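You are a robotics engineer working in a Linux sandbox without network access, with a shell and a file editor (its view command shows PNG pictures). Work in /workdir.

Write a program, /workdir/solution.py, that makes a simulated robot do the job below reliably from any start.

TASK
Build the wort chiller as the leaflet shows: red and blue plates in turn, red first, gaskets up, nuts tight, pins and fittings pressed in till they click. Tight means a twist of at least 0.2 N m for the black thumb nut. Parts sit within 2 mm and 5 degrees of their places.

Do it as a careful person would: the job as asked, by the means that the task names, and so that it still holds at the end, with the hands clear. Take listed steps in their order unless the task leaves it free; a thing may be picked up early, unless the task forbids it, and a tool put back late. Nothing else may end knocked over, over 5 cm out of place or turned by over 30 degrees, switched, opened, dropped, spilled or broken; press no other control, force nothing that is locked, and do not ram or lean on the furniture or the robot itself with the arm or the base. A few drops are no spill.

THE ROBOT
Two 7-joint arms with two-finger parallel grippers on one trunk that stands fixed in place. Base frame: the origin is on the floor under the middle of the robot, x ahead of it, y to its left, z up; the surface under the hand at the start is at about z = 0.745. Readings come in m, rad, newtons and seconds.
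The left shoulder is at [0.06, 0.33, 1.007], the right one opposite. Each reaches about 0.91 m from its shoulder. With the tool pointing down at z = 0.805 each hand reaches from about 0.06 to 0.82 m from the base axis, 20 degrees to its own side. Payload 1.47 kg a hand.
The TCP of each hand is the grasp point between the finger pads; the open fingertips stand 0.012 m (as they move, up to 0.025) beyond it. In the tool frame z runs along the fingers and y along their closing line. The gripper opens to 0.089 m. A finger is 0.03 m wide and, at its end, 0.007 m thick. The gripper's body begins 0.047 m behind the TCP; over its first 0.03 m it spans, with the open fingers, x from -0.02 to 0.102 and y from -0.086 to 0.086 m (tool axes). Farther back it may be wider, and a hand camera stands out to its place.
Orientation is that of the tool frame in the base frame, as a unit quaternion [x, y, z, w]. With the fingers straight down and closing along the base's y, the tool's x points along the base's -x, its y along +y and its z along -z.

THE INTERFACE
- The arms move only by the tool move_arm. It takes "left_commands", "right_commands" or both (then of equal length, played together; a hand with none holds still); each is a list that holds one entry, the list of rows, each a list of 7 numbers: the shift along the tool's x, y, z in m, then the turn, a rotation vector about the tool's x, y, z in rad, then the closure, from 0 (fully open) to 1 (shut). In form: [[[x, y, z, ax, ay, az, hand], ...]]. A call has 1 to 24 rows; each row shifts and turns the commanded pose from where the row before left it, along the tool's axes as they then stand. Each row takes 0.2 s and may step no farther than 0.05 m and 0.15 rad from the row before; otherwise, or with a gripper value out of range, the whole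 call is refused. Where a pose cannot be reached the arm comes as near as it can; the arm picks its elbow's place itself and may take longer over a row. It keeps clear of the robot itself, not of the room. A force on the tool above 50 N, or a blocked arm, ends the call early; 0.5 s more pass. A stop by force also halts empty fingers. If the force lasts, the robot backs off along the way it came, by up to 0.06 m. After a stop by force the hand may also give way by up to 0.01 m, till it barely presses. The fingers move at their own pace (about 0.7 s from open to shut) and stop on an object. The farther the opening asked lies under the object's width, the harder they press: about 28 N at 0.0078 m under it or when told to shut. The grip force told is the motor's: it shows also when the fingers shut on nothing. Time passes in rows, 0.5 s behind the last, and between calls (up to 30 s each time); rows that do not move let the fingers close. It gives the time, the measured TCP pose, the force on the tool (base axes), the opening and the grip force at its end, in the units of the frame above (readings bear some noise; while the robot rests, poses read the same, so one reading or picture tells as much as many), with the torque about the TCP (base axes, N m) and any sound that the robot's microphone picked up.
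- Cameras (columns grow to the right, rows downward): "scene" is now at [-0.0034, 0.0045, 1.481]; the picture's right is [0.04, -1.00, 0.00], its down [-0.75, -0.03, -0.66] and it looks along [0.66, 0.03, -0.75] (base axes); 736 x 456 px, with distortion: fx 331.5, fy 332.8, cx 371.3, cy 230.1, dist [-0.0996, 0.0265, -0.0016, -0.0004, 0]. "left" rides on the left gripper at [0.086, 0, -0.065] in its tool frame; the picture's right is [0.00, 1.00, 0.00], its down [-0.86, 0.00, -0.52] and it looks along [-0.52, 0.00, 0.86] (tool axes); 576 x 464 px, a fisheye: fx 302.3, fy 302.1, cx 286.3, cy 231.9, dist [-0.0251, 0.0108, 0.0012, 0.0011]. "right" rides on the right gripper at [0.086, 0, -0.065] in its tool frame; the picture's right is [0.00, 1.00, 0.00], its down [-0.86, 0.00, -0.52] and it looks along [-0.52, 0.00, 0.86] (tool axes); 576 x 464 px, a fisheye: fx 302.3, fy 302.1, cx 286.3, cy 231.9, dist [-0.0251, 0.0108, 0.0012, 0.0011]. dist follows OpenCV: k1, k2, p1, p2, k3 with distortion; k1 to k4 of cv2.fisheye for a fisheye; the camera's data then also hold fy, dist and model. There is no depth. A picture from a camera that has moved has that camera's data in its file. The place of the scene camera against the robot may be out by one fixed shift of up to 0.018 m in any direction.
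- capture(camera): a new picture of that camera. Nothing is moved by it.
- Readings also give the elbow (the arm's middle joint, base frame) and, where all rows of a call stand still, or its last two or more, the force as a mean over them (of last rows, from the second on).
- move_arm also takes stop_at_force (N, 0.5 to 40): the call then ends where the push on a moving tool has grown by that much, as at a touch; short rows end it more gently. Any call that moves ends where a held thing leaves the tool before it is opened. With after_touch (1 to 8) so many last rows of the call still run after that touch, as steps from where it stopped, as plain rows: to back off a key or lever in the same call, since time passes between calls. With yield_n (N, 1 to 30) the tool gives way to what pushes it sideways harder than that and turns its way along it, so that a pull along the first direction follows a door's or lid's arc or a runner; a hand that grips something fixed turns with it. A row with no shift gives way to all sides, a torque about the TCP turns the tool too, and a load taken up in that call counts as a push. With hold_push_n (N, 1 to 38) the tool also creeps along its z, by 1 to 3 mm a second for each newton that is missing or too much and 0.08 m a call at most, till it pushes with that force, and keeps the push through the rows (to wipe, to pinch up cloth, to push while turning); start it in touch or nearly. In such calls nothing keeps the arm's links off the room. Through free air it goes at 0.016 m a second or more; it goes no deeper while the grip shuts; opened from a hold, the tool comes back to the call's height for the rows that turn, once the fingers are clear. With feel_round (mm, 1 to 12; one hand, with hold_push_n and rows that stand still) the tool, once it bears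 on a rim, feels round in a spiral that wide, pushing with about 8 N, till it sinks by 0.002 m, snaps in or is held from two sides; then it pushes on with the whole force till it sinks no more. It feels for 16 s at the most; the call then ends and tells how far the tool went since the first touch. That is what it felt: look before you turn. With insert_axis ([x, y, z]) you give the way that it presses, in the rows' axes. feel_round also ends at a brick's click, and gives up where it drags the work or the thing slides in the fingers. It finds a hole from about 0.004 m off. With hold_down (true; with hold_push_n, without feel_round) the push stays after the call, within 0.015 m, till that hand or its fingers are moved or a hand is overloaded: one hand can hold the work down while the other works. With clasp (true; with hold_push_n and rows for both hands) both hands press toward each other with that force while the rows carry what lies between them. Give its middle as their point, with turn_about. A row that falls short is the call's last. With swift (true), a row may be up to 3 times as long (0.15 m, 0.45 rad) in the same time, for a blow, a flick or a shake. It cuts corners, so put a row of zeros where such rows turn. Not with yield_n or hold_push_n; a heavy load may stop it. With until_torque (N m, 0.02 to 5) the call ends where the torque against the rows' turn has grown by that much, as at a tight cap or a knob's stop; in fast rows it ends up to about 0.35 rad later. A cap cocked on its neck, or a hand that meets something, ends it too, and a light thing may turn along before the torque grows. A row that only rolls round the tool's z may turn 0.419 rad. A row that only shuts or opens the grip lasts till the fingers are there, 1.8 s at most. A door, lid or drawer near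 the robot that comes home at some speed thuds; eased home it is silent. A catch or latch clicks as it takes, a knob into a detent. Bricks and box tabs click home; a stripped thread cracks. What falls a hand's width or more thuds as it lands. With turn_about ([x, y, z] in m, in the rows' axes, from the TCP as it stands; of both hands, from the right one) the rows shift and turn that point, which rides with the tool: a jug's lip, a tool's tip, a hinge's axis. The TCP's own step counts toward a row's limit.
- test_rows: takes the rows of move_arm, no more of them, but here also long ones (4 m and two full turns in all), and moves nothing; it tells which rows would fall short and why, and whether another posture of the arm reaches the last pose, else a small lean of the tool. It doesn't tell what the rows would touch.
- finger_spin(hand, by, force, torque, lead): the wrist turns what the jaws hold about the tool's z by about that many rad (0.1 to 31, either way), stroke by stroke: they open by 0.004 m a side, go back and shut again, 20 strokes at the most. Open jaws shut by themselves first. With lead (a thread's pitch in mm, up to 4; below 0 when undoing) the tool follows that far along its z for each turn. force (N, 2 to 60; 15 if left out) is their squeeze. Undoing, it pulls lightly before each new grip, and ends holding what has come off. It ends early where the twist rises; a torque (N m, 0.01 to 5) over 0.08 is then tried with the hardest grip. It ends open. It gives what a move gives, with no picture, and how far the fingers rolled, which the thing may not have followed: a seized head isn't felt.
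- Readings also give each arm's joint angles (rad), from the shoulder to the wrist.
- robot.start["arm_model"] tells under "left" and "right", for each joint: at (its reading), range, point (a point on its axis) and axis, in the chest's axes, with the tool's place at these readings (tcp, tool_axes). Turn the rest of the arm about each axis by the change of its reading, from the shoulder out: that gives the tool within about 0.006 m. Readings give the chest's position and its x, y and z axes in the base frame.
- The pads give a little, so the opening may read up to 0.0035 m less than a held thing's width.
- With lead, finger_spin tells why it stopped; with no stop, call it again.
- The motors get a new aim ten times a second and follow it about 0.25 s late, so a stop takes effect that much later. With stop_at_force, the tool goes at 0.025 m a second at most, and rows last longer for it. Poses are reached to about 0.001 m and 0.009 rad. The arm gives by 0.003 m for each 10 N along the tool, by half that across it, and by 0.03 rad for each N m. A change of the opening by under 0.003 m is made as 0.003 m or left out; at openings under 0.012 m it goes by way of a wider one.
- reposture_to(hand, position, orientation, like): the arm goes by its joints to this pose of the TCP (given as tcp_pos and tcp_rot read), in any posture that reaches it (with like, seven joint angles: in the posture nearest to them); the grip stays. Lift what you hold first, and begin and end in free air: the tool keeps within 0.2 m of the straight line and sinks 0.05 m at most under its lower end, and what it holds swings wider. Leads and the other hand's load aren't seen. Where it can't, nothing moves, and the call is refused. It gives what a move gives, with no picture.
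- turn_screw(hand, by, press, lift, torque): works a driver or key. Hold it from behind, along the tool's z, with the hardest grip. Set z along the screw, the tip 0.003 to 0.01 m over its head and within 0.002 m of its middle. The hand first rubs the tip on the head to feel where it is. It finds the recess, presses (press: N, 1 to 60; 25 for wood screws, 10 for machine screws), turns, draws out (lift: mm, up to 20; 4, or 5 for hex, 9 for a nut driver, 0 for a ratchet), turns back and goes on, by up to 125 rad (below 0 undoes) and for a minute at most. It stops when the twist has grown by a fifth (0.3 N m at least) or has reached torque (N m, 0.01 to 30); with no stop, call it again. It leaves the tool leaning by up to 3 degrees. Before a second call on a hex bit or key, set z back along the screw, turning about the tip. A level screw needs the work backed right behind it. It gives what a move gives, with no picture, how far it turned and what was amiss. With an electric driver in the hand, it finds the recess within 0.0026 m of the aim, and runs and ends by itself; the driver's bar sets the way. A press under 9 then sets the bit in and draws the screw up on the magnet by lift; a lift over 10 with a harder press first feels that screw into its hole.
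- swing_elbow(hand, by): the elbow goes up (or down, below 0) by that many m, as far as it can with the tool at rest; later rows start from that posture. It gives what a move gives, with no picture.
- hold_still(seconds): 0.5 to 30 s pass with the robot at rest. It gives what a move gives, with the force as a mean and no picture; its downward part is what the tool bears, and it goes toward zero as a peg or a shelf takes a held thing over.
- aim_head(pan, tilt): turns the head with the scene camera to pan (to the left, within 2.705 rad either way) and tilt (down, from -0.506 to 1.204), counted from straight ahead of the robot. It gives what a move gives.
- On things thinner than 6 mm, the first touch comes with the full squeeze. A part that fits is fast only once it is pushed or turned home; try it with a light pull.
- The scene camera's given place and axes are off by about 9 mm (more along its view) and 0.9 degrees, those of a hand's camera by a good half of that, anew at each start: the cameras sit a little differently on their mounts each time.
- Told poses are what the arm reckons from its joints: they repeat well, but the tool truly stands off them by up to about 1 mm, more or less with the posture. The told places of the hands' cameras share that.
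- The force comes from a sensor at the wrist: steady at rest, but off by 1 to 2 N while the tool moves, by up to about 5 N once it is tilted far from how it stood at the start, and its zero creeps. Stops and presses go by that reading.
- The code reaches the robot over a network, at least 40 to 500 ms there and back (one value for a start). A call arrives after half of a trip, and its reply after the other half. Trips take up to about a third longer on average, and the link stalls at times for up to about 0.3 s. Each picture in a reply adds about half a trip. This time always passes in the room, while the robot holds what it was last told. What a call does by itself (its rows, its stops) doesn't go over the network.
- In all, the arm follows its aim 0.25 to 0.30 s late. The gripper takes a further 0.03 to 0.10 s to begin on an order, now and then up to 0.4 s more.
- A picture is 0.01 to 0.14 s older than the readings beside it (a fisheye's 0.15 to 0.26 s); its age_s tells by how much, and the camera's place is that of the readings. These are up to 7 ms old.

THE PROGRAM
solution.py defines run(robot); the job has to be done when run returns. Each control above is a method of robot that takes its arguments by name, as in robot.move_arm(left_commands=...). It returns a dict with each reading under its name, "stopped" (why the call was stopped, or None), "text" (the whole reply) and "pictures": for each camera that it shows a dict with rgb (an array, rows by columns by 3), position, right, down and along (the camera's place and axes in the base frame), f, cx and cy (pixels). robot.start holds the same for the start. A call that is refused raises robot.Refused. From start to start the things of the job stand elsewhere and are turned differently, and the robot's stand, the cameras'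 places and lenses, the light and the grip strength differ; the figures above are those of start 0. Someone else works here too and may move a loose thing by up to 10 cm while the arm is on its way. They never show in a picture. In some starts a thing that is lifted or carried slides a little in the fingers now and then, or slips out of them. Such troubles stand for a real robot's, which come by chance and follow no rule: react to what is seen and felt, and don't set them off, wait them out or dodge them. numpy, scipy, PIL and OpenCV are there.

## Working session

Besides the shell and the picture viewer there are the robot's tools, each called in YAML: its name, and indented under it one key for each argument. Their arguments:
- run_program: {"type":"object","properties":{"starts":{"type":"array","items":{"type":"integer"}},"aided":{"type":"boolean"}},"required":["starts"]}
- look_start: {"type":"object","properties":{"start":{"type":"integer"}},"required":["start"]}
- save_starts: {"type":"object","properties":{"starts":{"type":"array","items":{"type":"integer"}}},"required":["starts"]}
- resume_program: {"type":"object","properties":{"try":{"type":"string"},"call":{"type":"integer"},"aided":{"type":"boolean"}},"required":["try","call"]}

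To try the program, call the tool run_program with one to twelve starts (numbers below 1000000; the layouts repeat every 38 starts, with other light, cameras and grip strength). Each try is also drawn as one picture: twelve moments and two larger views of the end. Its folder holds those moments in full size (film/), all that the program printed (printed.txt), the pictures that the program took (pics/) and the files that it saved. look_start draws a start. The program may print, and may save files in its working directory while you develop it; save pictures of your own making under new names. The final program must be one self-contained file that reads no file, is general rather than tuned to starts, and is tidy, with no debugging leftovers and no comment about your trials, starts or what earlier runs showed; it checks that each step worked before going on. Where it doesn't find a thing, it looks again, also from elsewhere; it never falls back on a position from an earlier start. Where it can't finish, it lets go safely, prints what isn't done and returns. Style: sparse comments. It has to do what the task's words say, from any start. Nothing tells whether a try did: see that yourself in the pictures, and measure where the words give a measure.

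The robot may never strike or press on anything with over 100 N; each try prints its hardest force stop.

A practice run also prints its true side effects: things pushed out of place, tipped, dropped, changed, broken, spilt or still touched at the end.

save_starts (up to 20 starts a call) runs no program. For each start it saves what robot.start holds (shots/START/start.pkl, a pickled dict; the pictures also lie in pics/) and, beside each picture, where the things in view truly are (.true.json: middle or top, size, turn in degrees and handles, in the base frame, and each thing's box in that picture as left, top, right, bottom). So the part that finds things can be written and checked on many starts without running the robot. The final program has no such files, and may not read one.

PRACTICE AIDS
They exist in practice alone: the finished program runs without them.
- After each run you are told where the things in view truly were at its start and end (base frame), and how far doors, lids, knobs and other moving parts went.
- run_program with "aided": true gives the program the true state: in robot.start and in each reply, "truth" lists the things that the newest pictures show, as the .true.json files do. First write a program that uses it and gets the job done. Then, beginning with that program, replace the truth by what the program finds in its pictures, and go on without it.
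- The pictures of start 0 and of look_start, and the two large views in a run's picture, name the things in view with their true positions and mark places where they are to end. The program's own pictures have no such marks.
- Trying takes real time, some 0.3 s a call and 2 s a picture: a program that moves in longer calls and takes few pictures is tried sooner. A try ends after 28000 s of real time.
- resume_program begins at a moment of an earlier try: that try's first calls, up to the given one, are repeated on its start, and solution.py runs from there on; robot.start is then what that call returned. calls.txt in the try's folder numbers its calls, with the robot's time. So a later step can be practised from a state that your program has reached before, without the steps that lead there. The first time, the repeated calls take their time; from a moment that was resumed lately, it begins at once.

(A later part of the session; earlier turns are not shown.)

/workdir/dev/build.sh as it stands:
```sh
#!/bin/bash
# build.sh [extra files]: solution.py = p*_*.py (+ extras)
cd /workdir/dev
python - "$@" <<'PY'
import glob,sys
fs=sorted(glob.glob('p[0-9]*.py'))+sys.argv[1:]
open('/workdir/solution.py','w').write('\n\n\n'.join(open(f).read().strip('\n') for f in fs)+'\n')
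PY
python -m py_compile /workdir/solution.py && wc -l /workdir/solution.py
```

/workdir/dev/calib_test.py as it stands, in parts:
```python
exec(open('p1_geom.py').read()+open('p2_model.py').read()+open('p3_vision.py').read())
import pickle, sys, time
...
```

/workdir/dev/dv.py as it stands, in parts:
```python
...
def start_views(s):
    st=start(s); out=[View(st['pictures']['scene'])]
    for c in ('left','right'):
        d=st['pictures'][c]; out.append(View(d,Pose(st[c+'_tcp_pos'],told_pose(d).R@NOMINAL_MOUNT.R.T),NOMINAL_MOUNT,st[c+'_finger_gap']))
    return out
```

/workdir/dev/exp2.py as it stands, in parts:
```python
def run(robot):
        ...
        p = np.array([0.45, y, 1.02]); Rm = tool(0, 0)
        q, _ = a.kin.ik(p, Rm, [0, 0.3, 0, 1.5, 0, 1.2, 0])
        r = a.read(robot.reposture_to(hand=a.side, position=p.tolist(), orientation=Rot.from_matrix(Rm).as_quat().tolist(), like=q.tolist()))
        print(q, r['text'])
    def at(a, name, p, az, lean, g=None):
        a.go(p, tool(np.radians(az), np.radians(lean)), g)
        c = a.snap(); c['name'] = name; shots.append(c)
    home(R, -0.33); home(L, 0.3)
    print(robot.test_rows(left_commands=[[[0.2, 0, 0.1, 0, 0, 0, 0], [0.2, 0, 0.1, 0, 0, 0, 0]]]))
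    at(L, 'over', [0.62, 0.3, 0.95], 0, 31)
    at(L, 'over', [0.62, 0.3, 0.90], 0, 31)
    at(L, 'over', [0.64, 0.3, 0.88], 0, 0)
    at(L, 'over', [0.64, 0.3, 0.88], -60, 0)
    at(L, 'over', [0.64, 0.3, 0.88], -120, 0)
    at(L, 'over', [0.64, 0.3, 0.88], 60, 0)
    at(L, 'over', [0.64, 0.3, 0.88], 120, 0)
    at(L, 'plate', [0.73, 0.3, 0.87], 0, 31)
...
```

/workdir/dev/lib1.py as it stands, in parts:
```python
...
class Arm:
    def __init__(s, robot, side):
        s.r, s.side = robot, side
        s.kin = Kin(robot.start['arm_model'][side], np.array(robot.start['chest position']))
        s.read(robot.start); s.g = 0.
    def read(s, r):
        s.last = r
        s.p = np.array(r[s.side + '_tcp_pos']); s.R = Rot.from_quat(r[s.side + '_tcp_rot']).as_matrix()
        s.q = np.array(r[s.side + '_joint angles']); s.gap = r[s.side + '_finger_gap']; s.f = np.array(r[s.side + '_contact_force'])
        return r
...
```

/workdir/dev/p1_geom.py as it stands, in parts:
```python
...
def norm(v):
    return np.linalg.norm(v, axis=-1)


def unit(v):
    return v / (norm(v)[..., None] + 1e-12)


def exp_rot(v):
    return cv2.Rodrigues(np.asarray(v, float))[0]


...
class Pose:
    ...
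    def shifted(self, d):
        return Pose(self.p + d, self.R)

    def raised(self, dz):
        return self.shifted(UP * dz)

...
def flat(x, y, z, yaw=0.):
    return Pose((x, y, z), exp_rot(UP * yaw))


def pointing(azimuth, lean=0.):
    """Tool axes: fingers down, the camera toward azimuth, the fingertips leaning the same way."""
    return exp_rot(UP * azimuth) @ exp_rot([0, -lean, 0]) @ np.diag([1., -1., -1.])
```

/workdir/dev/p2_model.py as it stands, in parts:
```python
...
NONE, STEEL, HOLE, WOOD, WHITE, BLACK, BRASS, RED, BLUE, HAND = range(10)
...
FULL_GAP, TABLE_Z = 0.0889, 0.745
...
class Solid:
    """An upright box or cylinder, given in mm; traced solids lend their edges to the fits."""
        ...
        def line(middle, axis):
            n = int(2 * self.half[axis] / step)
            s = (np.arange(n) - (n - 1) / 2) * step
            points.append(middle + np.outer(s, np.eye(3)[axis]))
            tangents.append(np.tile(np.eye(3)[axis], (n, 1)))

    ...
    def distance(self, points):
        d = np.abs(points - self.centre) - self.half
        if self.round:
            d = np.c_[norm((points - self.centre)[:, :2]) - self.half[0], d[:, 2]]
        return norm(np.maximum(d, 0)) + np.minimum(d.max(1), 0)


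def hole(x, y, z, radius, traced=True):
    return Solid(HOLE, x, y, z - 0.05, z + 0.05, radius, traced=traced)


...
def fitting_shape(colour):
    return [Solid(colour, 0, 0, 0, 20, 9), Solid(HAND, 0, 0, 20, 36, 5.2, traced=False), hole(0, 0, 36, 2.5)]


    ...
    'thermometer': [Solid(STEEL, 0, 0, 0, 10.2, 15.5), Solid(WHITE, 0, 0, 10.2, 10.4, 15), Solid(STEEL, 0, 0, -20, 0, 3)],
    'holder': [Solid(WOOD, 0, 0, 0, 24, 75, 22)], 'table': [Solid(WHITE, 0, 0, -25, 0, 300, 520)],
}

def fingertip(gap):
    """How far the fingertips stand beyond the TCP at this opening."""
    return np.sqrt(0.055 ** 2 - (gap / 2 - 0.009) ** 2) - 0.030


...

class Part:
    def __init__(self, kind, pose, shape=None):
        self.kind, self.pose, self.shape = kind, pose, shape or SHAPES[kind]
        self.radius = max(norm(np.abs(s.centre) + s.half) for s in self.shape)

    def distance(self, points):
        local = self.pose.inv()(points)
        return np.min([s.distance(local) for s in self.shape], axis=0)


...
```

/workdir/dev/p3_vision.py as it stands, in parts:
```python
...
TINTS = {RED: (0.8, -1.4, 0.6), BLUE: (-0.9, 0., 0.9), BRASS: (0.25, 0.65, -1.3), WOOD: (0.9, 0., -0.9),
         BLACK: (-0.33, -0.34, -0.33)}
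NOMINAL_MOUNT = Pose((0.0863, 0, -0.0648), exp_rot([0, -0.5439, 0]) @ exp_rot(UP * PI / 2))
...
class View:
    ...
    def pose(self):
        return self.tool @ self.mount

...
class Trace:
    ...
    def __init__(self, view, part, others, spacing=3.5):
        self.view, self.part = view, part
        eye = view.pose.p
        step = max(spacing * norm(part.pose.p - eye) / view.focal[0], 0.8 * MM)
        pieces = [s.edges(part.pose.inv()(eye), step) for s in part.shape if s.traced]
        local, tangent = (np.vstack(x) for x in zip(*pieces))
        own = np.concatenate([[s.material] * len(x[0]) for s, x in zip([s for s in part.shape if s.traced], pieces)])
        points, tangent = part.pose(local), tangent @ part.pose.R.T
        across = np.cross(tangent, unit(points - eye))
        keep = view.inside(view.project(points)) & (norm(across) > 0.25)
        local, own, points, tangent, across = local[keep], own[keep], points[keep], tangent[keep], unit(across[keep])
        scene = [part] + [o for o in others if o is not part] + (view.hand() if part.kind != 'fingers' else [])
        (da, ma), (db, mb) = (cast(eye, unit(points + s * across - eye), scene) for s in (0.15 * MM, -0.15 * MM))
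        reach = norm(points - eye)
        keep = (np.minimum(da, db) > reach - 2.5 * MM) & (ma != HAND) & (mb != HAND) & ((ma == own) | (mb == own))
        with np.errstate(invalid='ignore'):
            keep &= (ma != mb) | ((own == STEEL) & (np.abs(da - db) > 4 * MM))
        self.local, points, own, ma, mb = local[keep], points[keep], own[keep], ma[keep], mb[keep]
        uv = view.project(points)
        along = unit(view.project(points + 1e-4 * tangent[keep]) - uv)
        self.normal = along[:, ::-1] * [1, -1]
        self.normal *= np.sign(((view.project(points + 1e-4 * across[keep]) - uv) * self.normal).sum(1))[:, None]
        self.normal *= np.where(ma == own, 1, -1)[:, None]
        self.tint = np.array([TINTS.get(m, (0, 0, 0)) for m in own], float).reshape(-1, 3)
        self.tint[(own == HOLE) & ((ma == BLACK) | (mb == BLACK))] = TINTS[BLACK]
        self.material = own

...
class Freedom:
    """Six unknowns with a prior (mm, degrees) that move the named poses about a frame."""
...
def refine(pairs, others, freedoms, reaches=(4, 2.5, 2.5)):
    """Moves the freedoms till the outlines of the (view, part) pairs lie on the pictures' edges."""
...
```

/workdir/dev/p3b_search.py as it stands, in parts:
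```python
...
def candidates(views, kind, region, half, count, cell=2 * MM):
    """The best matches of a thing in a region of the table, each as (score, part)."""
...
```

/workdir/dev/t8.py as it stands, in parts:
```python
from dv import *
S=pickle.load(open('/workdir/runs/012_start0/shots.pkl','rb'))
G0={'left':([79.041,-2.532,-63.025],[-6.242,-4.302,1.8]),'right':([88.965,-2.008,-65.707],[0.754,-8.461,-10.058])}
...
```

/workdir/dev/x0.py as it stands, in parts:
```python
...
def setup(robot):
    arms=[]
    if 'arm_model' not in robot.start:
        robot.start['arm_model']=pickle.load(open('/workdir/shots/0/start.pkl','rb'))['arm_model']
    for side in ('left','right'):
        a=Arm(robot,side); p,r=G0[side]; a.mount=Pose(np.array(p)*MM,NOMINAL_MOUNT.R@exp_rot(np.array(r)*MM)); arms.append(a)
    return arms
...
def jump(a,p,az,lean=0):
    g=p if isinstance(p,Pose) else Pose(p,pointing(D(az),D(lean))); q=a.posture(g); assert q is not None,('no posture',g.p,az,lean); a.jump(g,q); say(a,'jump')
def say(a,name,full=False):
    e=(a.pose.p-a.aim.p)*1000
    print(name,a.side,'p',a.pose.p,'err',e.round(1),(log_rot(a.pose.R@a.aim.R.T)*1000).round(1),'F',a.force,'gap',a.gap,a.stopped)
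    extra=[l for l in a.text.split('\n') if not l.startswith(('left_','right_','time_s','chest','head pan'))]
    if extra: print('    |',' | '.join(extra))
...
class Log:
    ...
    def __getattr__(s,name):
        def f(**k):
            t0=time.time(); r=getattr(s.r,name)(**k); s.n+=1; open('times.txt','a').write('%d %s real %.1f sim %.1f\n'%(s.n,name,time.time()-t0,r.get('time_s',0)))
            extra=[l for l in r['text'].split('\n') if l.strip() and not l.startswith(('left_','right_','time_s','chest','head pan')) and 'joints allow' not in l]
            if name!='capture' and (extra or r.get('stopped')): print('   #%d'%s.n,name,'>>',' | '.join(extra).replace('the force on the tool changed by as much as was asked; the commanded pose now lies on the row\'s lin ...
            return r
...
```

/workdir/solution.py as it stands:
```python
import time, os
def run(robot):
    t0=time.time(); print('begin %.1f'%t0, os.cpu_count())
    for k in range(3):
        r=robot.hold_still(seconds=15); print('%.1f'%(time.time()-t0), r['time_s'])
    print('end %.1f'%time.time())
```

View /workdir/pics/m.png

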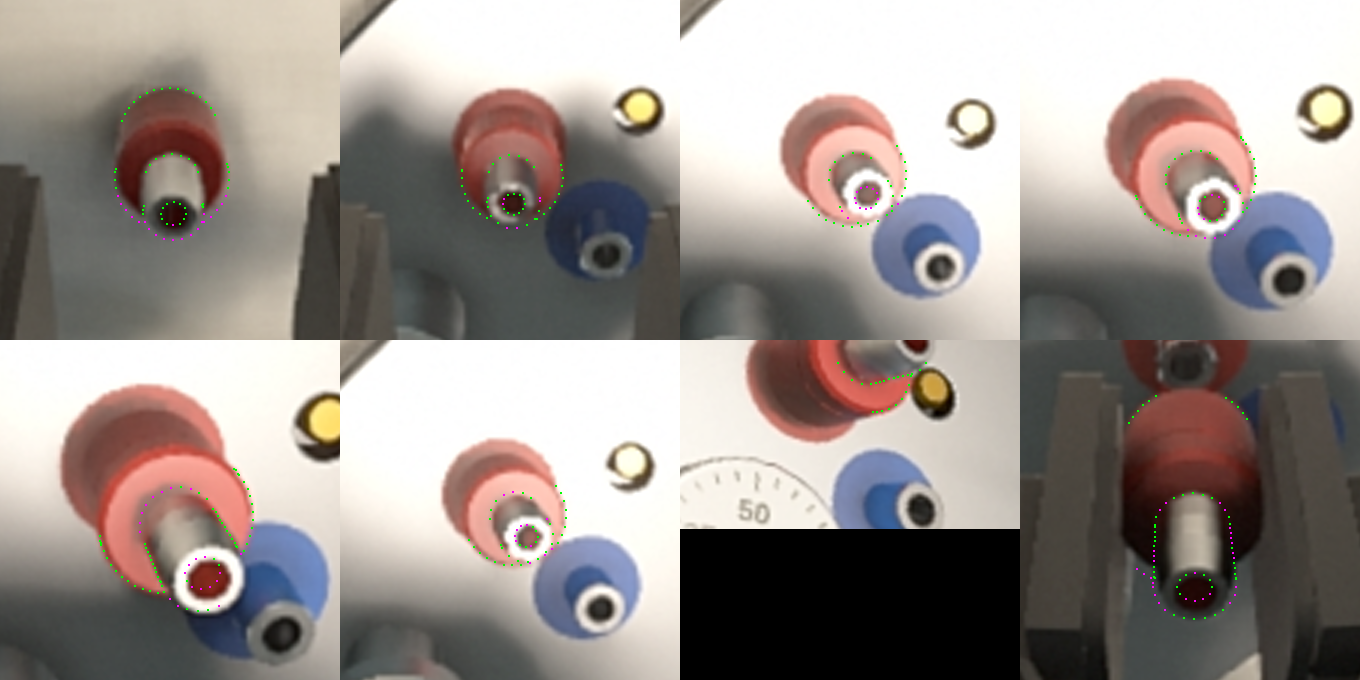

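```bash
cd /workdir/dev; python - <<'E'
s=open('p2_model.py').read()
s=s.replace("""[Solid(colour, 0, 0, 0, 20, 9), Solid(HAND, 0, 0, 20, 36, 5.2, traced=False), hole(0, 0, 36, 2.5)]""",
"""[Solid(colour, 0, 0, 0, 20, 9), Solid(STEEL, 0, 0, 20, 33.5, 4.4), Solid(colour, 0, 0, 33.5, 33.6, 2.6)]""")
s=s.replace("""class Part:
""","""def hand_envelope(gap):
    y, z = gap / 2 / MM, fingertip(gap) / MM
    shape = [Solid(HAND, 83, 0, -110, -47, 19, 19), Solid(HAND, 0, 0, -130, -75, 40, 55)]
    for k in (1, -1):
        shape += [Solid(HAND, 0, k * (y + 3.5), z - 36, z, 16, 3.5), Solid(HAND, 0, k * (y + 10), z - 40, z - 9, 8, 3),
                  Solid(HAND, 0, k * (y + 16), z - 46, z - 32, 18, 10), Solid(HAND, 0, k * (y + 21), z - 90, z - 46, 20, 21)]
    return shape


def skin(shape, step):
    \"\"\"Points on the faces of the solids' boxes.\"\"\"
    points = []
    for solid in shape:
        g = np.stack(np.meshgrid(*(np.linspace(-1, 1, int(2 * h / step) + 2) for h in solid.half)), -1).reshape(-1, 3)
        points.append(g[np.abs(g).max(1) == 1] * solid.half + solid.centre)
    return np.vstack(points)


@cache
def hand_points(millimetres, step=6 * MM):
    return skin(hand_envelope(millimetres * MM), step)


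class Part:
""")
s=s.replace("""'table': [Solid(WHITE, 0, 0, -25, 0, 300, 520)],
""","""'rest': [Solid(WOOD, 0, 0, -15, -3, 56, 62)],
    'table': [Solid(WHITE, 0, 0, -25, 0, 300, 520)],
""")
open('p2_model.py','w').write(s)
s=open('p3_vision.py').read()
s=s.replace("""        self.tint[(own == HOLE) & ((ma == BLACK) | (mb == BLACK))] = TINTS[BLACK]
""","""        other = np.where(ma == own, mb, ma)
        self.tint[(own == HOLE) & (other == BLACK)] = TINTS[BLACK]
        for colour in (RED, BLUE):
            self.tint[(own == STEEL) & (other == colour)] = -np.array(TINTS[colour])
""")
open('p3_vision.py','w').write(s)
s=open('p4_motion.py').read()
s=s.replace("""        inside = (q > self.range[:, 0] + 0.08).all() and (q < self.range[:, 1] - 0.08).all()
        return q if inside and norm(error[:6]) < 2e-3 else None
""","""        inside = (q > self.range[:, 0] + 0.08).all() and (q < self.range[:, 1] - 0.08).all()
        return q if inside and norm(error[:6]) < 2e-3 and norm(points[5] - points[0]) < STRETCH else None

    def links(self, q):
        \"\"\"The tool's pose, and points along the arm's middle line.\"\"\"
        tool, points, _ = self.forward(q)
        chain = np.vstack([points[[3, 5, 6]], tool((0, 0, -0.15))])
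        return tool, np.vstack([np.linspace(a, b, 4) for a, b in zip(chain, chain[1:])])
""")
s=s.replace("""class Trouble(Exception):""","""STRETCH = 0.644  # shoulder to wrist, with the elbow still a little bent


class Trouble(Exception):""")
s=s.replace("""    def posture(self, goal):
""","""    def posture(self, goal):
        if norm(goal((0, 0, -0.247)) - self.shoulder) > STRETCH + 0.08:
            return None
""")
s=s.replace("""        self.closure, self.mount = 0., NOMINAL_MOUNT
""","""        self.closure, self.mount, self.load, self.hold = 0., NOMINAL_MOUNT, None, None
""")
s=s.replace("""        data = self.robot.capture(camera=self.side)['pictures'][self.side]
        return""","""        return self.view(self.robot.capture(camera=self.side))

    def view(self, reply):
        data = reply['pictures'][self.side]
        return""")
open('p4_motion.py','w').write(s)
E
cat > p5_bench.py <<'E'
# ---------------------------------------------------------------- the table and the ways over it

CRUISE = TABLE_Z + 0.11


class Bench:
    """What stands on the table, and how the arms get about over it."""

    def __init__(self, robot):
        self.robot, self.arms = robot, [Arm(robot, side) for side in ('left', 'right')]
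        self.table, self.active = None, None
        self.loose, self.built, self.fixed = [], [], []

    @property
    def things(self):
        return self.loose + self.built + self.fixed

    def room(self, points):
        """Distance from possible walls round the table, and from the leaflet that leans at its back."""
        x, y, z = self.table.inv()(points).T
        leaflet = np.maximum(0.9 * (0.065 + 0.45 * z - x), np.abs(y) - 0.25)
        return np.min([0.532 - np.abs(y), 0.3 - x, leaflet], axis=0)

    def clearance(self, points, ignore=()):
        least = self.room(points).min()
        low = points[points[:, 2] < CRUISE + 0.02]
        for part in self.things:
            near = low[norm(low - part.pose.p) < part.radius + 0.02]
            if len(near) and part not in ignore:
                least = min(least, part.distance(near).min())
        return least

    def bulk(self, arm):
        points = hand_points(round(arm.gap / MM), 10 * MM)
        return np.vstack([points, arm.hold(skin(arm.load.shape, 10 * MM))]) if arm.load else points

    def aloft(self, arm, pose, rise=0.):
        lowest = pose(self.bulk(arm))[:, 2].min()
        inward = unit((arm.shoulder - pose.p) * [1, 1, 0])
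        return pose.raised(max(CRUISE + rise - lowest, 0)).shifted(0.5 * rise * inward)

    def swing_is_free(self, arm, first, last):
        bulk, gaps = self.bulk(arm), []
        for q in np.linspace(first, last, 16):
            tool, links = arm.kin.links(q)
            points = tool(bulk)
            gaps.append(min(self.room(points).min(), self.room(links).min() - 0.055,
                            points[:, 2].min() - (CRUISE - 0.025)))
        return min(gaps) > min(0.015, gaps[0] - 0.003, gaps[-1] - 0.003)

    def swing(self, arm, goal):
        """Goes by the joints to a pose over the goal, on a way that has been checked."""
        for rise in (0, 0.025, 0.06, 0.11):
            start, end = self.aloft(arm, arm.aim, rise), self.aloft(arm, goal, rise)
            first, last = arm.kin.solve(start, arm.q, arm.q[2]), arm.posture(end)
            if first is not None and last is not None and self.swing_is_free(arm, first, last):
                if norm(start.p - arm.aim.p) > MM:
                    arm.move(self.aloft(arm, arm.aim), start)
                try:
                    arm.jump(end, last)
                    return not arm.stopped
                except self.robot.Refused:
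                    continue
        return False

    def parking(self, arm):
        ahead = self.table.R[:, 0]
        return Pose(arm.shoulder + 0.33 * ahead, pointing(self.table.yaw))

    def park(self, arm):
        if not self.swing(arm, self.parking(arm)):
            raise Trouble(f'the {arm.side} arm has no free way back')

    def travel(self, arm, goal):
        if self.active not in (arm, None):
            self.park(self.active)
        self.active = arm
        if not self.swing(arm, goal):
            self.park(arm)
            if not self.swing(arm, goal):
                raise Trouble(f'the {arm.side} arm has no free way')
        if norm(goal.p - arm.aim.p) > MM and not arm.move(self.aloft(arm, goal), goal):
            raise Trouble(f'the {arm.side} hand met something on its way')

    def find_table(self, views):
        _, table = candidates(views, 'table', flat(0.5, 0, 0), (0.9, 1.2), 1, cell=10 * MM)[0]
        refine([(v, table) for v in views], [], [Freedom(table.pose, (20, 20, 0, 0, 0, 3), [(table, 'pose')])], (12, 8, 5))
        ahead = table.pose.R[:, 0] @ table.pose.p > 0
        self.table = table.pose @ flat(0, 0, 0, 0 if ahead else PI)

    def tour(self):
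        """Pictures of each half of the table from several sides."""
        views = {arm: [] for arm in self.arms}
        for side, arms in ((-1, self.arms[::-1]), (1, self.arms)):
            for x, y, z, azimuth, gap in ((-.18, .03, .18, 0, FULL_GAP), (-.15, .2, .15, -90, FULL_GAP),
                                          (-.12, .33, .17, 0, FULL_GAP), (-.15, .31, .15, 80, .05),
                                          (-.15, .27, .16, 140, .025)):
                goal = self.table @ Pose((x, side * y, z), pointing(side * np.radians(azimuth)))
                arm = next((a for a in arms if a.posture(goal) is not None), None)
                if arm:
                    self.travel(arm, goal)
                    if abs(arm.gap - gap) > 3 * MM:
                        arm.grip(gap)
                    views[arm].append(arm.look())
        return views
E
cat > y0.py <<'E'
import pickle, time, traceback
np.set_printoptions(precision=4, suppress=True, linewidth=200)
SHOTS=[]
_view=Arm.view
def _v(s,reply):
    v=_view(s,reply); d=dict(v.data); d.pop('rgb')
    d.update(png=cv2.imencode('.png',v.data['rgb'])[1],tcp=v.tool.p,gap=v.gap,side=s.side,n=getattr(s.robot,'n',0),mount=(s.mount.p,s.mount.R),truth=reply.get('truth'),name=STAGE[0])
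    v.shot=len(SHOTS); SHOTS.append(d)
    with open('shots.pkl','ab') as f: pickle.dump(d,f)
    return v
Arm.view=_v
STAGE=['']
class Log:
    def __init__(s,r): s.r=r; s.start=r.start; s.Refused=r.Refused; s.n=0; s.t=0
    def __getattr__(s,name):
        def f(**k):
            t0=time.time()
            try: r=getattr(s.r,name)(**k)
            except s.Refused as e: print('   REFUSED',name,e); raise
            s.n+=1; s.t=r.get('time_s',0); open('times.txt','a').write('%d %s real %.1f sim %.1f %s\n'%(s.n,name,time.time()-t0,s.t,STAGE[0]))
            extra=[l for l in r['text'].split('\n') if l.strip() and not l.startswith(('left_','right_','time_s','chest','head pan')) and 'joints allow' not in l]
            if name!='capture' and (extra or r.get('stopped')): print('   #%d'%s.n,name,'>>',' | '.join(extra).replace('the force on the tool changed by as much as was asked; the commanded pose now lies on the row\'s line, as far along as the tool got','FORCE')[:300])
            return r
        return f
E
cat > y1.py <<'E'
def run(robot):
    robot=Log(robot); B=Bench(robot)
    B.find_table([a.view(robot.start) for a in B.arms]); print('table',B.table.p,B.table.yaw)
    pickle.dump({k:v for k,v in robot.start.items() if k!='pictures'},open('start.pkl','wb'))
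    for a in B.arms: B.park(a); print('parked',a.pose.p,a.q)
    V=B.tour(); print({a.side:len(v) for a,v in V.items()},robot.t)
    B.park(B.active)
E
cat > fake.py <<'E'
# kinematics-only stand-in for the robot
from dv import *
class Fake:
    class Refused(Exception): pass
    def __init__(s,n):
        s.start=start(n); s.state=dict(s.start); s.kin={k:Kinematics(s.start['arm_model'][k],np.array(s.start['chest position'])) for k in ('left','right')}; s.log=[]
    def put(s,side,pose,q):
        s.state.update({side+'_tcp_pos':pose.p,side+'_tcp_rot':Rotation.from_matrix(pose.R).as_quat(),side+'_joint angles':q,'text':'','stopped':None}); return dict(s.state)
    def reposture_to(s,hand,position,orientation,like):
        s.log.append(('jump',hand,np.round(position,3))); return s.put(hand,Pose(position,Rotation.from_quat(orientation).as_matrix()),np.array(like))
    def move_arm(s,**k):
        side='left' if 'left_commands' in k else 'right'; P=Pose(s.state[side+'_tcp_pos'],Rotation.from_quat(s.state[side+'_tcp_rot']).as_matrix()); q=np.array(s.state[side+'_joint angles'])
        for r in k[side+'_commands'][0]:
            P=P@Pose(r[:3],exp_rot(r[3:6])); q2=s.kin[side].solve(P,q,q[2])
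            if q2 is None: s.log.append(('SHORT',side,P.p.round(3)))
            else: q=q2
        s.state[side+'_finger_gap']=FULL_GAP*(1-r[6]); s.log.append(('move',side,P.p.round(3))); return s.put(side,P,q)
    def hold_still(s,seconds): return dict(s.state)
    def capture(s,camera): return dict(s.state)
E
cat > t9.py <<'E'
from fake import *
for n in range(38):
    r=Fake(n); B=Bench(r); t0=time.time()
    try:
        B.find_table([a.view(r.start) for a in B.arms])
        for a in B.arms: B.park(a)
        V=B.tour()
        print(n,[len(v) for v in V.values()],len(r.log),[l for l in r.log if l[0]=='SHORT'],'%.1f'%(time.time()-t0))
    except Trouble as e: print(n,e,r.log[-2:])
    if n in(0,11): print(r.log)
E
python t9.py
```

```text
0 [5, 5] 17 [] 1.0
[('jump', 'left', array([0.39 , 0.331, 1.007])), ('jump', 'right', array([ 0.39 , -0.329,  1.007])), ('jump', 'right', array([ 0.612, -0.005,  0.925])), ('jump', 'right', array([ 0.642, -0.175,  0.895])), ('jump', 'right', array([ 0.673, -0.305,  0.915])), ('jump', 'right', array([ 0.642, -0.285,  0.895])), ('move', 'right', array([ 0.642, -0.285,  0.895])), ('jump', 'right', array([ 0.642, -0.245,  0.905])), ('move', 'right', array([ 0.642, -0.245,  0.905])), ('jump', 'right', array([ 0.39 , -0.329,  1.007])), ('jump', 'left', array([0.612, 0.055, 0.925])), ('jump', 'left', array([0.642, 0.225, 0.895])), ('jump', 'left', array([0.671, 0.355, 0.915])), ('jump', 'left', array([0.641, 0.335, 0.895])), ('move', 'left', array([0.641, 0.335, 0.895])), ('jump', 'left', array([0.641, 0.295, 0.905])), ('move', 'left', array([0.641, 0.295, 0.905]))]
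1 [5, 5] 17 [] 0.9
2 [5, 5] 17 [] 0.9
3 [5, 5] 17 [] 0.9
4 [5, 5] 17 [] 0.9
5 [5, 5] 17 [] 1.0
6 [5, 5] 17 [] 0.9
7 [5, 5] 17 [] 0.9
8 [5, 5] 17 [] 0.9
9 [5, 5] 17 [] 0.9
10 [5, 5] 17 [] 0.9
11 [0, 10] 17 [] 0.9
[('jump', 'left', array([0.293, 0.096, 1.007])), ('jump', 'right', array([ 0.293, -0.564,  1.007])), ('jump', 'right', array([ 0.425, -0.456,  0.925])), ('jump', 'right', array([ 0.326, -0.597,  0.895])), ('jump', 'right', array([ 0.255, -0.71 ,  0.915])), ('jump', 'right', array([ 0.248, -0.675,  0.895])), ('move', 'right', array([ 0.248, -0.675,  0.895])), ('jump', 'right', array([ 0.276, -0.647,  0.905])), ('move', 'right', array([ 0.276, -0.647,  0.905])), ('jump', 'right', array([ 0.468, -0.414,  0.925])), ('move', 'right', array([ 0.468, -0.414,  0.925])), ('jump', 'right', array([ 0.609, -0.315,  0.895])), ('jump', 'right', array([ 0.723, -0.244,  0.915])), ('jump', 'right', array([ 0.687, -0.237,  0.895])), ('move', 'right', array([ 0.687, -0.237,  0.895])), ('jump', 'right', array([ 0.659, -0.266,  0.905])), ('move', 'right', array([ 0.659, -0.266,  0.905]))]
12 [5, 5] 17 [] 0.9
13 [5, 5] 17 [] 0.9
14 [5, 5] 17 [] 0.9
15 [5, 5] 17 [] 0.9
16 [5, 5] 17 [] 0.9
17 [5, 5] 17 [] 0.8
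18 [5, 5] 17 [] 0.8
19 [5, 5] 17 [] 0.9
20 [5, 5] 17 [] 0.9
21 [5, 5] 17 [] 0.9
22 [5, 5] 17 [] 0.9
23 [5, 5] 17 [] 0.9
24 [5, 5] 17 [] 1.0
25 [5, 5] 17 [] 0.9
26 [5, 5] 17 [] 0.9
27 [5, 5] 17 [] 0.9
28 [5, 5] 17 [] 0.9
29 [5, 5] 17 [] 0.9
30 [5, 5] 17 [] 0.9
31 [5, 5] 17 [] 0.9
32 [5, 5] 17 [] 0.9
33 [5, 5] 17 [] 0.9
34 [5, 5] 17 [] 0.9
35 [5, 5] 17 [] 0.9
36 [5, 5] 17 [] 0.9
37 [5, 5] 17 [] 0.9
```

```bash
cd /workdir/dev; ./build.sh y0.py y1.py
```

```text
808 /workdir/solution.py
```

run_program:
  starts: [49,41,53,55,56,58,69,71]
  aided: true

```text
start 49: the program ran to its end; ended at 52 s after 38 calls; force stops 0; side effects: none; picture: runs/014_start49/film.png
truly, at the start (base frame, m): chiller base middle [0.488, -0.484, 0.789], turned -98.0 degrees; red chiller plate middle [0.674, -0.394, 0.762], turned -45.0 degrees; blue chiller plate middle [0.336, -0.569, 0.762], turned -50.0 degrees; red chiller plate middle [0.795, -0.275, 0.762], turned -45.0 degrees; blue chiller plate middle [0.735, -0.335, 0.762], turned -45.0 degrees; red chiller plate middle [0.206, -0.678, 0.762], turned -50.0 degrees; blue chiller plate middle [0.141, -0.733, 0.762], turned -50.0 degrees; red chiller plate middle [0.271, -0.624, 0.762], turned -50.0 degrees; blue chiller plate middle [0.856, -0.215, 0.762], turned -45.0 degrees; chiller cover plate middle [0.366, -0.748, 0.762], turned -138.0 degrees; brass guide pin middle [0.639, -0.257, 0.779], turned -143.0 degrees; brass guide pin middle [0.595, -0.291, 0.779], turned -143.0 degrees; black thumb nut middle [0.62, -0.153, 0.753], turned -151.0 degrees; black thumb nut middle [0.666, -0.208, 0.753], turned -126.0 degrees; black thumb nut middle [0.551, -0.229, 0.753], turned -141.0 degrees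; black thumb nut middle [0.507, -0.262, 0.753], turned -103.0 degrees
truly, at the end (base frame, m): chiller base middle [0.488, -0.484, 0.789], turned -98.0 degrees; red chiller plate middle [0.674, -0.394, 0.762], turned -45.0 degrees; blue chiller plate middle [0.336, -0.569, 0.762], turned -50.0 degrees; red chiller plate middle [0.795, -0.275, 0.762], turned -45.0 degrees; blue chiller plate middle [0.735, -0.335, 0.762], turned -45.0 degrees; red chiller plate middle [0.206, -0.678, 0.762], turned -50.0 degrees; blue chiller plate middle [0.141, -0.733, 0.762], turned -50.0 degrees; red chiller plate middle [0.271, -0.624, 0.762], turned -50.0 degrees; blue chiller plate middle [0.856, -0.215, 0.762], turned -45.0 degrees; chiller cover plate middle [0.366, -0.748, 0.762], turned -138.0 degrees; brass guide pin middle [0.639, -0.257, 0.779], turned -143.0 degrees; brass guide pin middle [0.595, -0.291, 0.779], turned -143.0 degrees; black thumb nut middle [0.62, -0.153, 0.753], turned -151.0 degrees; black thumb nut middle [0.666, -0.208, 0.753], turned -126.0 degrees; black thumb nut middle [0.551, -0.229, 0.753], turned -141.0 degrees; black thumb nut middle [0.507, -0.262, 0.753], turned -103.0 degrees
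table [ 0.5787 -0.5684  0.745 ] -0.7880373993790104
parked [0.2924 0.0968 1.007 ] [ 0.763 -0.508  0.019  2.402  0.012  1.246 -0.012]
parked [ 0.2928 -0.5635  1.0073] [-0.757 -0.508 -0.024  2.4   -0.012  1.246  0.014]
{'left': 0, 'right': 10} 0

start 41: the program ran to its end; ended at 61 s after 38 calls; force stops 0; side effects: none; picture: runs/014_start41/film.png
truly, at the start (base frame, m): chiller base middle [0.665, 0.005, 0.789], turned -122.0 degrees; red chiller plate middle [0.76, 0.202, 0.762], turned -7.0 degrees; blue chiller plate middle [0.627, -0.186, 0.762], turned 0.0 degrees; red chiller plate middle [0.78, 0.371, 0.762], turned -7.0 degrees; blue chiller plate middle [0.77, 0.286, 0.762], turned -7.0 degrees; red chiller plate middle [0.628, -0.356, 0.762], turned 0.0 degrees; blue chiller plate middle [0.628, -0.441, 0.762], turned 0.0 degrees; red chiller plate middle [0.628, -0.271, 0.762], turned 0.0 degrees; blue chiller plate middle [0.791, 0.455, 0.762], turned -7.0 degrees; chiller cover plate middle [0.781, -0.253, 0.762], turned -91.0 degrees; brass guide pin middle [0.635, 0.295, 0.779], turned -98.0 degrees; brass guide pin middle [0.628, 0.241, 0.779], turned -98.0 degrees; black thumb nut middle [0.56, 0.348, 0.753], turned -87.0 degrees; black thumb nut middle [0.547, 0.262, 0.753], turned -73.0 degrees; black thumb nut middle [0.567, 0.219, 0.753], turned -90.0 degrees; black thumb nut middle [0.54, 0.157, 0.753], turned -89.0 degrees
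truly, at the end (base frame, m): chiller base middle [0.665, 0.005, 0.789], turned -122.0 degrees; red chiller plate middle [0.76, 0.202, 0.762], turned -7.0 degrees; blue chiller plate middle [0.627, -0.186, 0.762], turned 0.0 degrees; red chiller plate middle [0.78, 0.371, 0.762], turned -7.0 degrees; blue chiller plate middle [0.77, 0.286, 0.762], turned -7.0 degrees; red chiller plate middle [0.628, -0.356, 0.762], turned 0.0 degrees; blue chiller plate middle [0.628, -0.441, 0.762], turned 0.0 degrees; red chiller plate middle [0.628, -0.271, 0.762], turned 0.0 degrees; blue chiller plate middle [0.791, 0.455, 0.762], turned -7.0 degrees; chiller cover plate middle [0.781, -0.253, 0.762], turned -91.0 degrees; brass guide pin middle [0.635, 0.295, 0.779], turned -98.0 degrees; brass guide pin middle [0.628, 0.241, 0.779], turned -98.0 degrees; black thumb nut middle [0.56, 0.348, 0.753], turned -87.0 degrees; black thumb nut middle [0.547, 0.262, 0.753], turned -73.0 degrees; black thumb nut middle [0.567, 0.219, 0.753], turned -90.0 degrees; black thumb nut middle [0.54, 0.157, 0.753], turned -89.0 degrees
table [ 0.8105 -0.0004  0.745 ] 0.015179809025602774
parked [0.3898 0.3353 1.0068] [-0.031 -0.506  0.014  2.4    0.007  1.246 -0.007]
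parked [ 0.3901 -0.3255  1.0069] [ 0.007 -0.501  0.007  2.395  0.     1.25   0.002]
{'left': 5, 'right': 5} 0

start 53: the program ran to its end; ended at 61 s after 38 calls; force stops 0; side effects: none; picture: runs/014_start53/film.png
truly, at the start (base frame, m): chiller base middle [0.639, 0.013, 0.789], turned -59.0 degrees; red chiller plate middle [0.771, 0.2, 0.762], turned 6.0 degrees; blue chiller plate middle [0.583, -0.16, 0.762], turned 7.0 degrees; red chiller plate middle [0.754, 0.369, 0.762], turned 6.0 degrees; blue chiller plate middle [0.762, 0.285, 0.762], turned 6.0 degrees; red chiller plate middle [0.603, -0.329, 0.762], turned 7.0 degrees; blue chiller plate middle [0.614, -0.414, 0.762], turned 7.0 degrees; red chiller plate middle [0.593, -0.245, 0.762], turned 7.0 degrees; blue chiller plate middle [0.745, 0.454, 0.762], turned 6.0 degrees; chiller cover plate middle [0.777, -0.233, 0.762], turned -81.0 degrees; brass guide pin middle [0.634, 0.276, 0.779], turned -88.0 degrees; brass guide pin middle [0.637, 0.221, 0.779], turned -88.0 degrees; black thumb nut middle [0.548, 0.322, 0.753], turned -69.0 degrees; black thumb nut middle [0.608, 0.331, 0.753], turned -115.0 degrees; black thumb nut middle [0.535, 0.202, 0.753], turned -91.0 degrees; black thumb nut middle [0.56, 0.156, 0.753], turned -96.0 degrees
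truly, at the end (base frame, m): chiller base middle [0.639, 0.013, 0.789], turned -59.0 degrees; red chiller plate middle [0.771, 0.2, 0.762], turned 6.0 degrees; blue chiller plate middle [0.583, -0.16, 0.762], turned 7.0 degrees; red chiller plate middle [0.754, 0.369, 0.762], turned 6.0 degrees; blue chiller plate middle [0.762, 0.285, 0.762], turned 6.0 degrees; red chiller plate middle [0.603, -0.329, 0.762], turned 7.0 degrees; blue chiller plate middle [0.614, -0.414, 0.762], turned 7.0 degrees; red chiller plate middle [0.593, -0.245, 0.762], turned 7.0 degrees; blue chiller plate middle [0.745, 0.454, 0.762], turned 6.0 degrees; chiller cover plate middle [0.777, -0.233, 0.762], turned -81.0 degrees; brass guide pin middle [0.634, 0.276, 0.779], turned -88.0 degrees; brass guide pin middle [0.637, 0.221, 0.779], turned -88.0 degrees; black thumb nut middle [0.548, 0.322, 0.753], turned -69.0 degrees; black thumb nut middle [0.608, 0.331, 0.753], turned -115.0 degrees; black thumb nut middle [0.535, 0.202, 0.753], turned -91.0 degrees; black thumb nut middle [0.56, 0.156, 0.753], turned -96.0 degrees
table [0.8066 0.0039 0.745 ] -0.0006037464777896444
parked [0.3899 0.3295 1.0073] [-0.002 -0.504  0.003  2.396  0.     1.248  0.   ]
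parked [ 0.3893 -0.3301  1.0072] [-0.024 -0.508  0.017  2.4    0.012  1.246 -0.009]
{'left': 5, 'right': 5} 0

start 55: the program ran to its end; ended at 62 s after 38 calls; force stops 0; side effects: none; picture: runs/014_start55/film.png
truly, at the start (base frame, m): chiller base middle [0.597, 0.021, 0.789], turned -93.0 degrees; red chiller plate middle [0.76, 0.186, 0.762], turned -7.0 degrees; blue chiller plate middle [0.616, -0.164, 0.762], turned 8.0 degrees; red chiller plate middle [0.78, 0.355, 0.762], turned -7.0 degrees; blue chiller plate middle [0.77, 0.271, 0.762], turned -7.0 degrees; red chiller plate middle [0.639, -0.332, 0.762], turned 8.0 degrees; blue chiller plate middle [0.65, -0.417, 0.762], turned 8.0 degrees; red chiller plate middle [0.627, -0.248, 0.762], turned 8.0 degrees; blue chiller plate middle [0.79, 0.44, 0.762], turned -7.0 degrees; chiller cover plate middle [0.803, -0.259, 0.762], turned -81.0 degrees; brass guide pin middle [0.639, 0.304, 0.779], turned -91.0 degrees; brass guide pin middle [0.638, 0.249, 0.779], turned -91.0 degrees; black thumb nut middle [0.583, 0.348, 0.753], turned -88.0 degrees; black thumb nut middle [0.548, 0.268, 0.753], turned -82.0 degrees; black thumb nut middle [0.567, 0.201, 0.753], turned -97.0 degrees; black thumb nut middle [0.687, 0.069, 0.753], turned -76.0 degrees
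truly, at the end (base frame, m): chiller base middle [0.597, 0.021, 0.789], turned -93.0 degrees; red chiller plate middle [0.76, 0.186, 0.762], turned -7.0 degrees; blue chiller plate middle [0.616, -0.164, 0.762], turned 8.0 degrees; red chiller plate middle [0.78, 0.355, 0.762], turned -7.0 degrees; blue chiller plate middle [0.77, 0.271, 0.762], turned -7.0 degrees; red chiller plate middle [0.639, -0.332, 0.762], turned 8.0 degrees; blue chiller plate middle [0.65, -0.417, 0.762], turned 8.0 degrees; red chiller plate middle [0.627, -0.248, 0.762], turned 8.0 degrees; blue chiller plate middle [0.79, 0.44, 0.762], turned -7.0 degrees; chiller cover plate middle [0.803, -0.259, 0.762], turned -81.0 degrees; brass guide pin middle [0.639, 0.304, 0.779], turned -91.0 degrees; brass guide pin middle [0.638, 0.249, 0.779], turned -91.0 degrees; black thumb nut middle [0.583, 0.348, 0.753], turned -88.0 degrees; black thumb nut middle [0.548, 0.268, 0.753], turned -82.0 degrees; black thumb nut middle [0.567, 0.201, 0.753], turned -97.0 degrees; black thumb nut middle [0.687, 0.069, 0.753], turned -76.0 degrees
table [0.7962 0.0095 0.745 ] -0.0025655819929039435
parked [0.3892 0.3293 1.0069] [-0.009 -0.508  0.01   2.4    0.003  1.246 -0.003]
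parked [ 0.3894 -0.3312  1.0071] [-0.012 -0.506  0.009  2.398  0.003  1.25  -0.003]
{'left': 5, 'right': 5} 0

start 56: the program ran to its end; ended at 59 s after 38 calls; force stops 0; side effects: none; picture: runs/014_start56/film.png
truly, at the start (base frame, m): chiller base middle [0.663, 0.0, 0.789], turned -53.0 degrees; red chiller plate middle [0.768, 0.195, 0.762], turned 0.0 degrees; blue chiller plate middle [0.617, -0.195, 0.762], turned 0.0 degrees; red chiller plate middle [0.768, 0.365, 0.762], turned 0.0 degrees; blue chiller plate middle [0.768, 0.28, 0.762], turned 0.0 degrees; red chiller plate middle [0.617, -0.365, 0.762], turned 0.0 degrees; blue chiller plate middle [0.616, -0.45, 0.762], turned 0.0 degrees; red chiller plate middle [0.617, -0.28, 0.762], turned 0.0 degrees; blue chiller plate middle [0.768, 0.45, 0.762], turned 0.0 degrees; chiller cover plate middle [0.793, -0.277, 0.762], turned -93.0 degrees; brass guide pin middle [0.643, 0.269, 0.779], turned -97.0 degrees; brass guide pin middle [0.636, 0.215, 0.779], turned -97.0 degrees; black thumb nut middle [0.57, 0.346, 0.753], turned -84.0 degrees; black thumb nut middle [0.546, 0.303, 0.753], turned -90.0 degrees; black thumb nut middle [0.565, 0.214, 0.753], turned -97.0 degrees; black thumb nut middle [0.572, 0.168, 0.753], turned -83.0 degrees
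truly, at the end (base frame, m): chiller base middle [0.663, 0.0, 0.789], turned -53.0 degrees; red chiller plate middle [0.768, 0.195, 0.762], turned 0.0 degrees; blue chiller plate middle [0.617, -0.195, 0.762], turned 0.0 degrees; red chiller plate middle [0.768, 0.365, 0.762], turned 0.0 degrees; blue chiller plate middle [0.768, 0.28, 0.762], turned 0.0 degrees; red chiller plate middle [0.617, -0.365, 0.762], turned 0.0 degrees; blue chiller plate middle [0.616, -0.45, 0.762], turned 0.0 degrees; red chiller plate middle [0.617, -0.28, 0.762], turned 0.0 degrees; blue chiller plate middle [0.768, 0.45, 0.762], turned 0.0 degrees; chiller cover plate middle [0.793, -0.277, 0.762], turned -93.0 degrees; brass guide pin middle [0.643, 0.269, 0.779], turned -97.0 degrees; brass guide pin middle [0.636, 0.215, 0.779], turned -97.0 degrees; black thumb nut middle [0.57, 0.346, 0.753], turned -84.0 degrees; black thumb nut middle [0.546, 0.303, 0.753], turned -90.0 degrees; black thumb nut middle [0.565, 0.214, 0.753], turned -97.0 degrees; black thumb nut middle [0.572, 0.168, 0.753], turned -83.0 degrees
table [0.7994 0.004  0.745 ] 0.014417892390101926
parked [0.39   0.3348 1.0075] [-0.021 -0.506  0.003  2.398  0.005  1.248 -0.005]
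parked [ 0.3898 -0.3257  1.0073] [ 0.012 -0.504 -0.002  2.396  0.003  1.248 -0.007]
{'left': 5, 'right': 5} 0

start 58: the program ran to its end; ended at 65 s after 38 calls; force stops 0; side effects: none; picture: runs/014_start58/film.png
truly, at the start (base frame, m): chiller base middle [0.596, 0.023, 0.789], turned -91.0 degrees; red chiller plate middle [0.772, 0.203, 0.762], turned 5.0 degrees; blue chiller plate middle [0.611, -0.195, 0.762], turned -6.0 degrees; red chiller plate middle [0.757, 0.373, 0.762], turned 5.0 degrees; blue chiller plate middle [0.765, 0.288, 0.762], turned 5.0 degrees; red chiller plate middle [0.594, -0.364, 0.762], turned -6.0 degrees; blue chiller plate middle [0.586, -0.449, 0.762], turned -6.0 degrees; red chiller plate middle [0.603, -0.279, 0.762], turned -6.0 degrees; blue chiller plate middle [0.75, 0.457, 0.762], turned 5.0 degrees; chiller cover plate middle [0.795, -0.242, 0.762], turned -103.0 degrees; brass guide pin middle [0.637, 0.27, 0.779], turned -89.0 degrees; brass guide pin middle [0.637, 0.215, 0.779], turned -89.0 degrees; black thumb nut middle [0.553, 0.346, 0.753], turned -120.0 degrees; black thumb nut middle [0.544, 0.302, 0.753], turned -95.0 degrees; black thumb nut middle [0.545, 0.242, 0.753], turned -86.0 degrees; black thumb nut middle [0.579, 0.159, 0.753], turned -92.0 degrees
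truly, at the end (base frame, m): chiller base middle [0.596, 0.023, 0.789], turned -91.0 degrees; red chiller plate middle [0.772, 0.203, 0.762], turned 5.0 degrees; blue chiller plate middle [0.611, -0.195, 0.762], turned -6.0 degrees; red chiller plate middle [0.757, 0.373, 0.762], turned 5.0 degrees; blue chiller plate middle [0.765, 0.288, 0.762], turned 5.0 degrees; red chiller plate middle [0.594, -0.364, 0.762], turned -6.0 degrees; blue chiller plate middle [0.586, -0.449, 0.762], turned -6.0 degrees; red chiller plate middle [0.603, -0.279, 0.762], turned -6.0 degrees; blue chiller plate middle [0.75, 0.457, 0.762], turned 5.0 degrees; chiller cover plate middle [0.795, -0.242, 0.762], turned -103.0 degrees; brass guide pin middle [0.637, 0.27, 0.779], turned -89.0 degrees; brass guide pin middle [0.637, 0.215, 0.779], turned -89.0 degrees; black thumb nut middle [0.553, 0.346, 0.753], turned -120.0 degrees; black thumb nut middle [0.544, 0.302, 0.753], turned -95.0 degrees; black thumb nut middle [0.545, 0.242, 0.753], turned -86.0 degrees; black thumb nut middle [0.579, 0.159, 0.753], turned -92.0 degrees
table [0.8087 0.0127 0.745 ] 0.004101412706309499
parked [0.3897 0.3316 1.0066] [-0.003 -0.504  0.002  2.398 -0.003  1.248 -0.002]
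parked [ 0.3901 -0.3289  1.0069] [-0.005 -0.504  0.007  2.398  0.003  1.246 -0.002]
{'left': 5, 'right': 5} 0

start 69: the program ran to its end; ended at 58 s after 38 calls; force stops 0; side effects: none; picture: runs/014_start69/film.png
truly, at the start (base frame, m): chiller base middle [0.619, 0.014, 0.789], turned -120.0 degrees; red chiller plate middle [0.768, 0.206, 0.762], turned 5.0 degrees; blue chiller plate middle [0.634, -0.19, 0.762], turned 0.0 degrees; red chiller plate middle [0.754, 0.376, 0.762], turned 5.0 degrees; blue chiller plate middle [0.761, 0.291, 0.762], turned 5.0 degrees; red chiller plate middle [0.635, -0.36, 0.762], turned 0.0 degrees; blue chiller plate middle [0.635, -0.445, 0.762], turned 0.0 degrees; red chiller plate middle [0.634, -0.275, 0.762], turned 0.0 degrees; blue chiller plate middle [0.747, 0.46, 0.762], turned 5.0 degrees; chiller cover plate middle [0.8, -0.229, 0.762], turned -91.0 degrees; brass guide pin middle [0.63, 0.298, 0.779], turned -86.0 degrees; brass guide pin middle [0.633, 0.243, 0.779], turned -86.0 degrees; black thumb nut middle [0.555, 0.333, 0.753], turned -76.0 degrees; black thumb nut middle [0.539, 0.267, 0.753], turned -88.0 degrees; black thumb nut middle [0.54, 0.205, 0.753], turned -90.0 degrees; black thumb nut middle [0.567, 0.161, 0.753], turned -90.0 degrees
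truly, at the end (base frame, m): chiller base middle [0.619, 0.014, 0.789], turned -120.0 degrees; red chiller plate middle [0.768, 0.206, 0.762], turned 5.0 degrees; blue chiller plate middle [0.634, -0.19, 0.762], turned 0.0 degrees; red chiller plate middle [0.754, 0.376, 0.762], turned 5.0 degrees; blue chiller plate middle [0.761, 0.291, 0.762], turned 5.0 degrees; red chiller plate middle [0.635, -0.36, 0.762], turned 0.0 degrees; blue chiller plate middle [0.635, -0.445, 0.762], turned 0.0 degrees; red chiller plate middle [0.634, -0.275, 0.762], turned 0.0 degrees; blue chiller plate middle [0.747, 0.46, 0.762], turned 5.0 degrees; chiller cover plate middle [0.8, -0.229, 0.762], turned -91.0 degrees; brass guide pin middle [0.63, 0.298, 0.779], turned -86.0 degrees; brass guide pin middle [0.633, 0.243, 0.779], turned -86.0 degrees; black thumb nut middle [0.555, 0.333, 0.753], turned -76.0 degrees; black thumb nut middle [0.539, 0.267, 0.753], turned -88.0 degrees; black thumb nut middle [0.54, 0.205, 0.753], turned -90.0 degrees; black thumb nut middle [0.567, 0.161, 0.753], turned -90.0 degrees
table [0.802  0.0128 0.745 ] 0.0024831618970085575
parked [0.39   0.3311 1.007 ] [-0.007 -0.506  0.003  2.4    0.002  1.244  0.   ]
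parked [ 0.3898 -0.3294  1.0073] [ 0.002 -0.508  0.002  2.4   -0.002  1.246  0.002]
{'left': 5, 'right': 5} 0

start 71: the program ran to its end; ended at 65 s after 38 calls; force stops 0; side effects: none; picture: runs/014_start71/film.png
truly, at the start (base frame, m): chiller base middle [0.69, 0.009, 0.789], turned -111.0 degrees; red chiller plate middle [0.76, 0.197, 0.762], turned -5.0 degrees; blue chiller plate middle [0.617, -0.186, 0.762], turned 0.0 degrees; red chiller plate middle [0.775, 0.366, 0.762], turned -5.0 degrees; blue chiller plate middle [0.768, 0.281, 0.762], turned -5.0 degrees; red chiller plate middle [0.618, -0.356, 0.762], turned 0.0 degrees; blue chiller plate middle [0.619, -0.441, 0.762], turned 0.0 degrees; red chiller plate middle [0.618, -0.271, 0.762], turned 0.0 degrees; blue chiller plate middle [0.782, 0.451, 0.762], turned -5.0 degrees; chiller cover plate middle [0.794, -0.249, 0.762], turned -82.0 degrees; brass guide pin middle [0.639, 0.275, 0.779], turned -88.0 degrees; brass guide pin middle [0.641, 0.22, 0.779], turned -88.0 degrees; black thumb nut middle [0.57, 0.342, 0.753], turned -106.0 degrees; black thumb nut middle [0.587, 0.281, 0.753], turned -99.0 degrees; black thumb nut middle [0.57, 0.227, 0.753], turned -100.0 degrees; black thumb nut middle [0.553, 0.098, 0.753], turned -79.0 degrees
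truly, at the end (base frame, m): chiller base middle [0.69, 0.009, 0.789], turned -111.0 degrees; red chiller plate middle [0.76, 0.197, 0.762], turned -5.0 degrees; blue chiller plate middle [0.617, -0.186, 0.762], turned 0.0 degrees; red chiller plate middle [0.775, 0.366, 0.762], turned -5.0 degrees; blue chiller plate middle [0.768, 0.281, 0.762], turned -5.0 degrees; red chiller plate middle [0.618, -0.356, 0.762], turned 0.0 degrees; blue chiller plate middle [0.619, -0.441, 0.762], turned 0.0 degrees; red chiller plate middle [0.618, -0.271, 0.762], turned 0.0 degrees; blue chiller plate middle [0.782, 0.451, 0.762], turned -5.0 degrees; chiller cover plate middle [0.794, -0.249, 0.762], turned -82.0 degrees; brass guide pin middle [0.639, 0.275, 0.779], turned -88.0 degrees; brass guide pin middle [0.641, 0.22, 0.779], turned -88.0 degrees; black thumb nut middle [0.57, 0.342, 0.753], turned -106.0 degrees; black thumb nut middle [0.587, 0.281, 0.753], turned -99.0 degrees; black thumb nut middle [0.57, 0.227, 0.753], turned -100.0 degrees; black thumb nut middle [0.553, 0.098, 0.753], turned -79.0 degrees
table [0.806  0.0065 0.745 ] 0.00619037106883808
parked [0.3896 0.3322 1.007 ] [-0.019 -0.506  0.007  2.4    0.007  1.246 -0.012]
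parked [ 0.3898 -0.3283  1.0069] [-0.003 -0.506  0.009  2.4    0.003  1.246 -0.002]
{'left': 5, 'right': 5} 0
```

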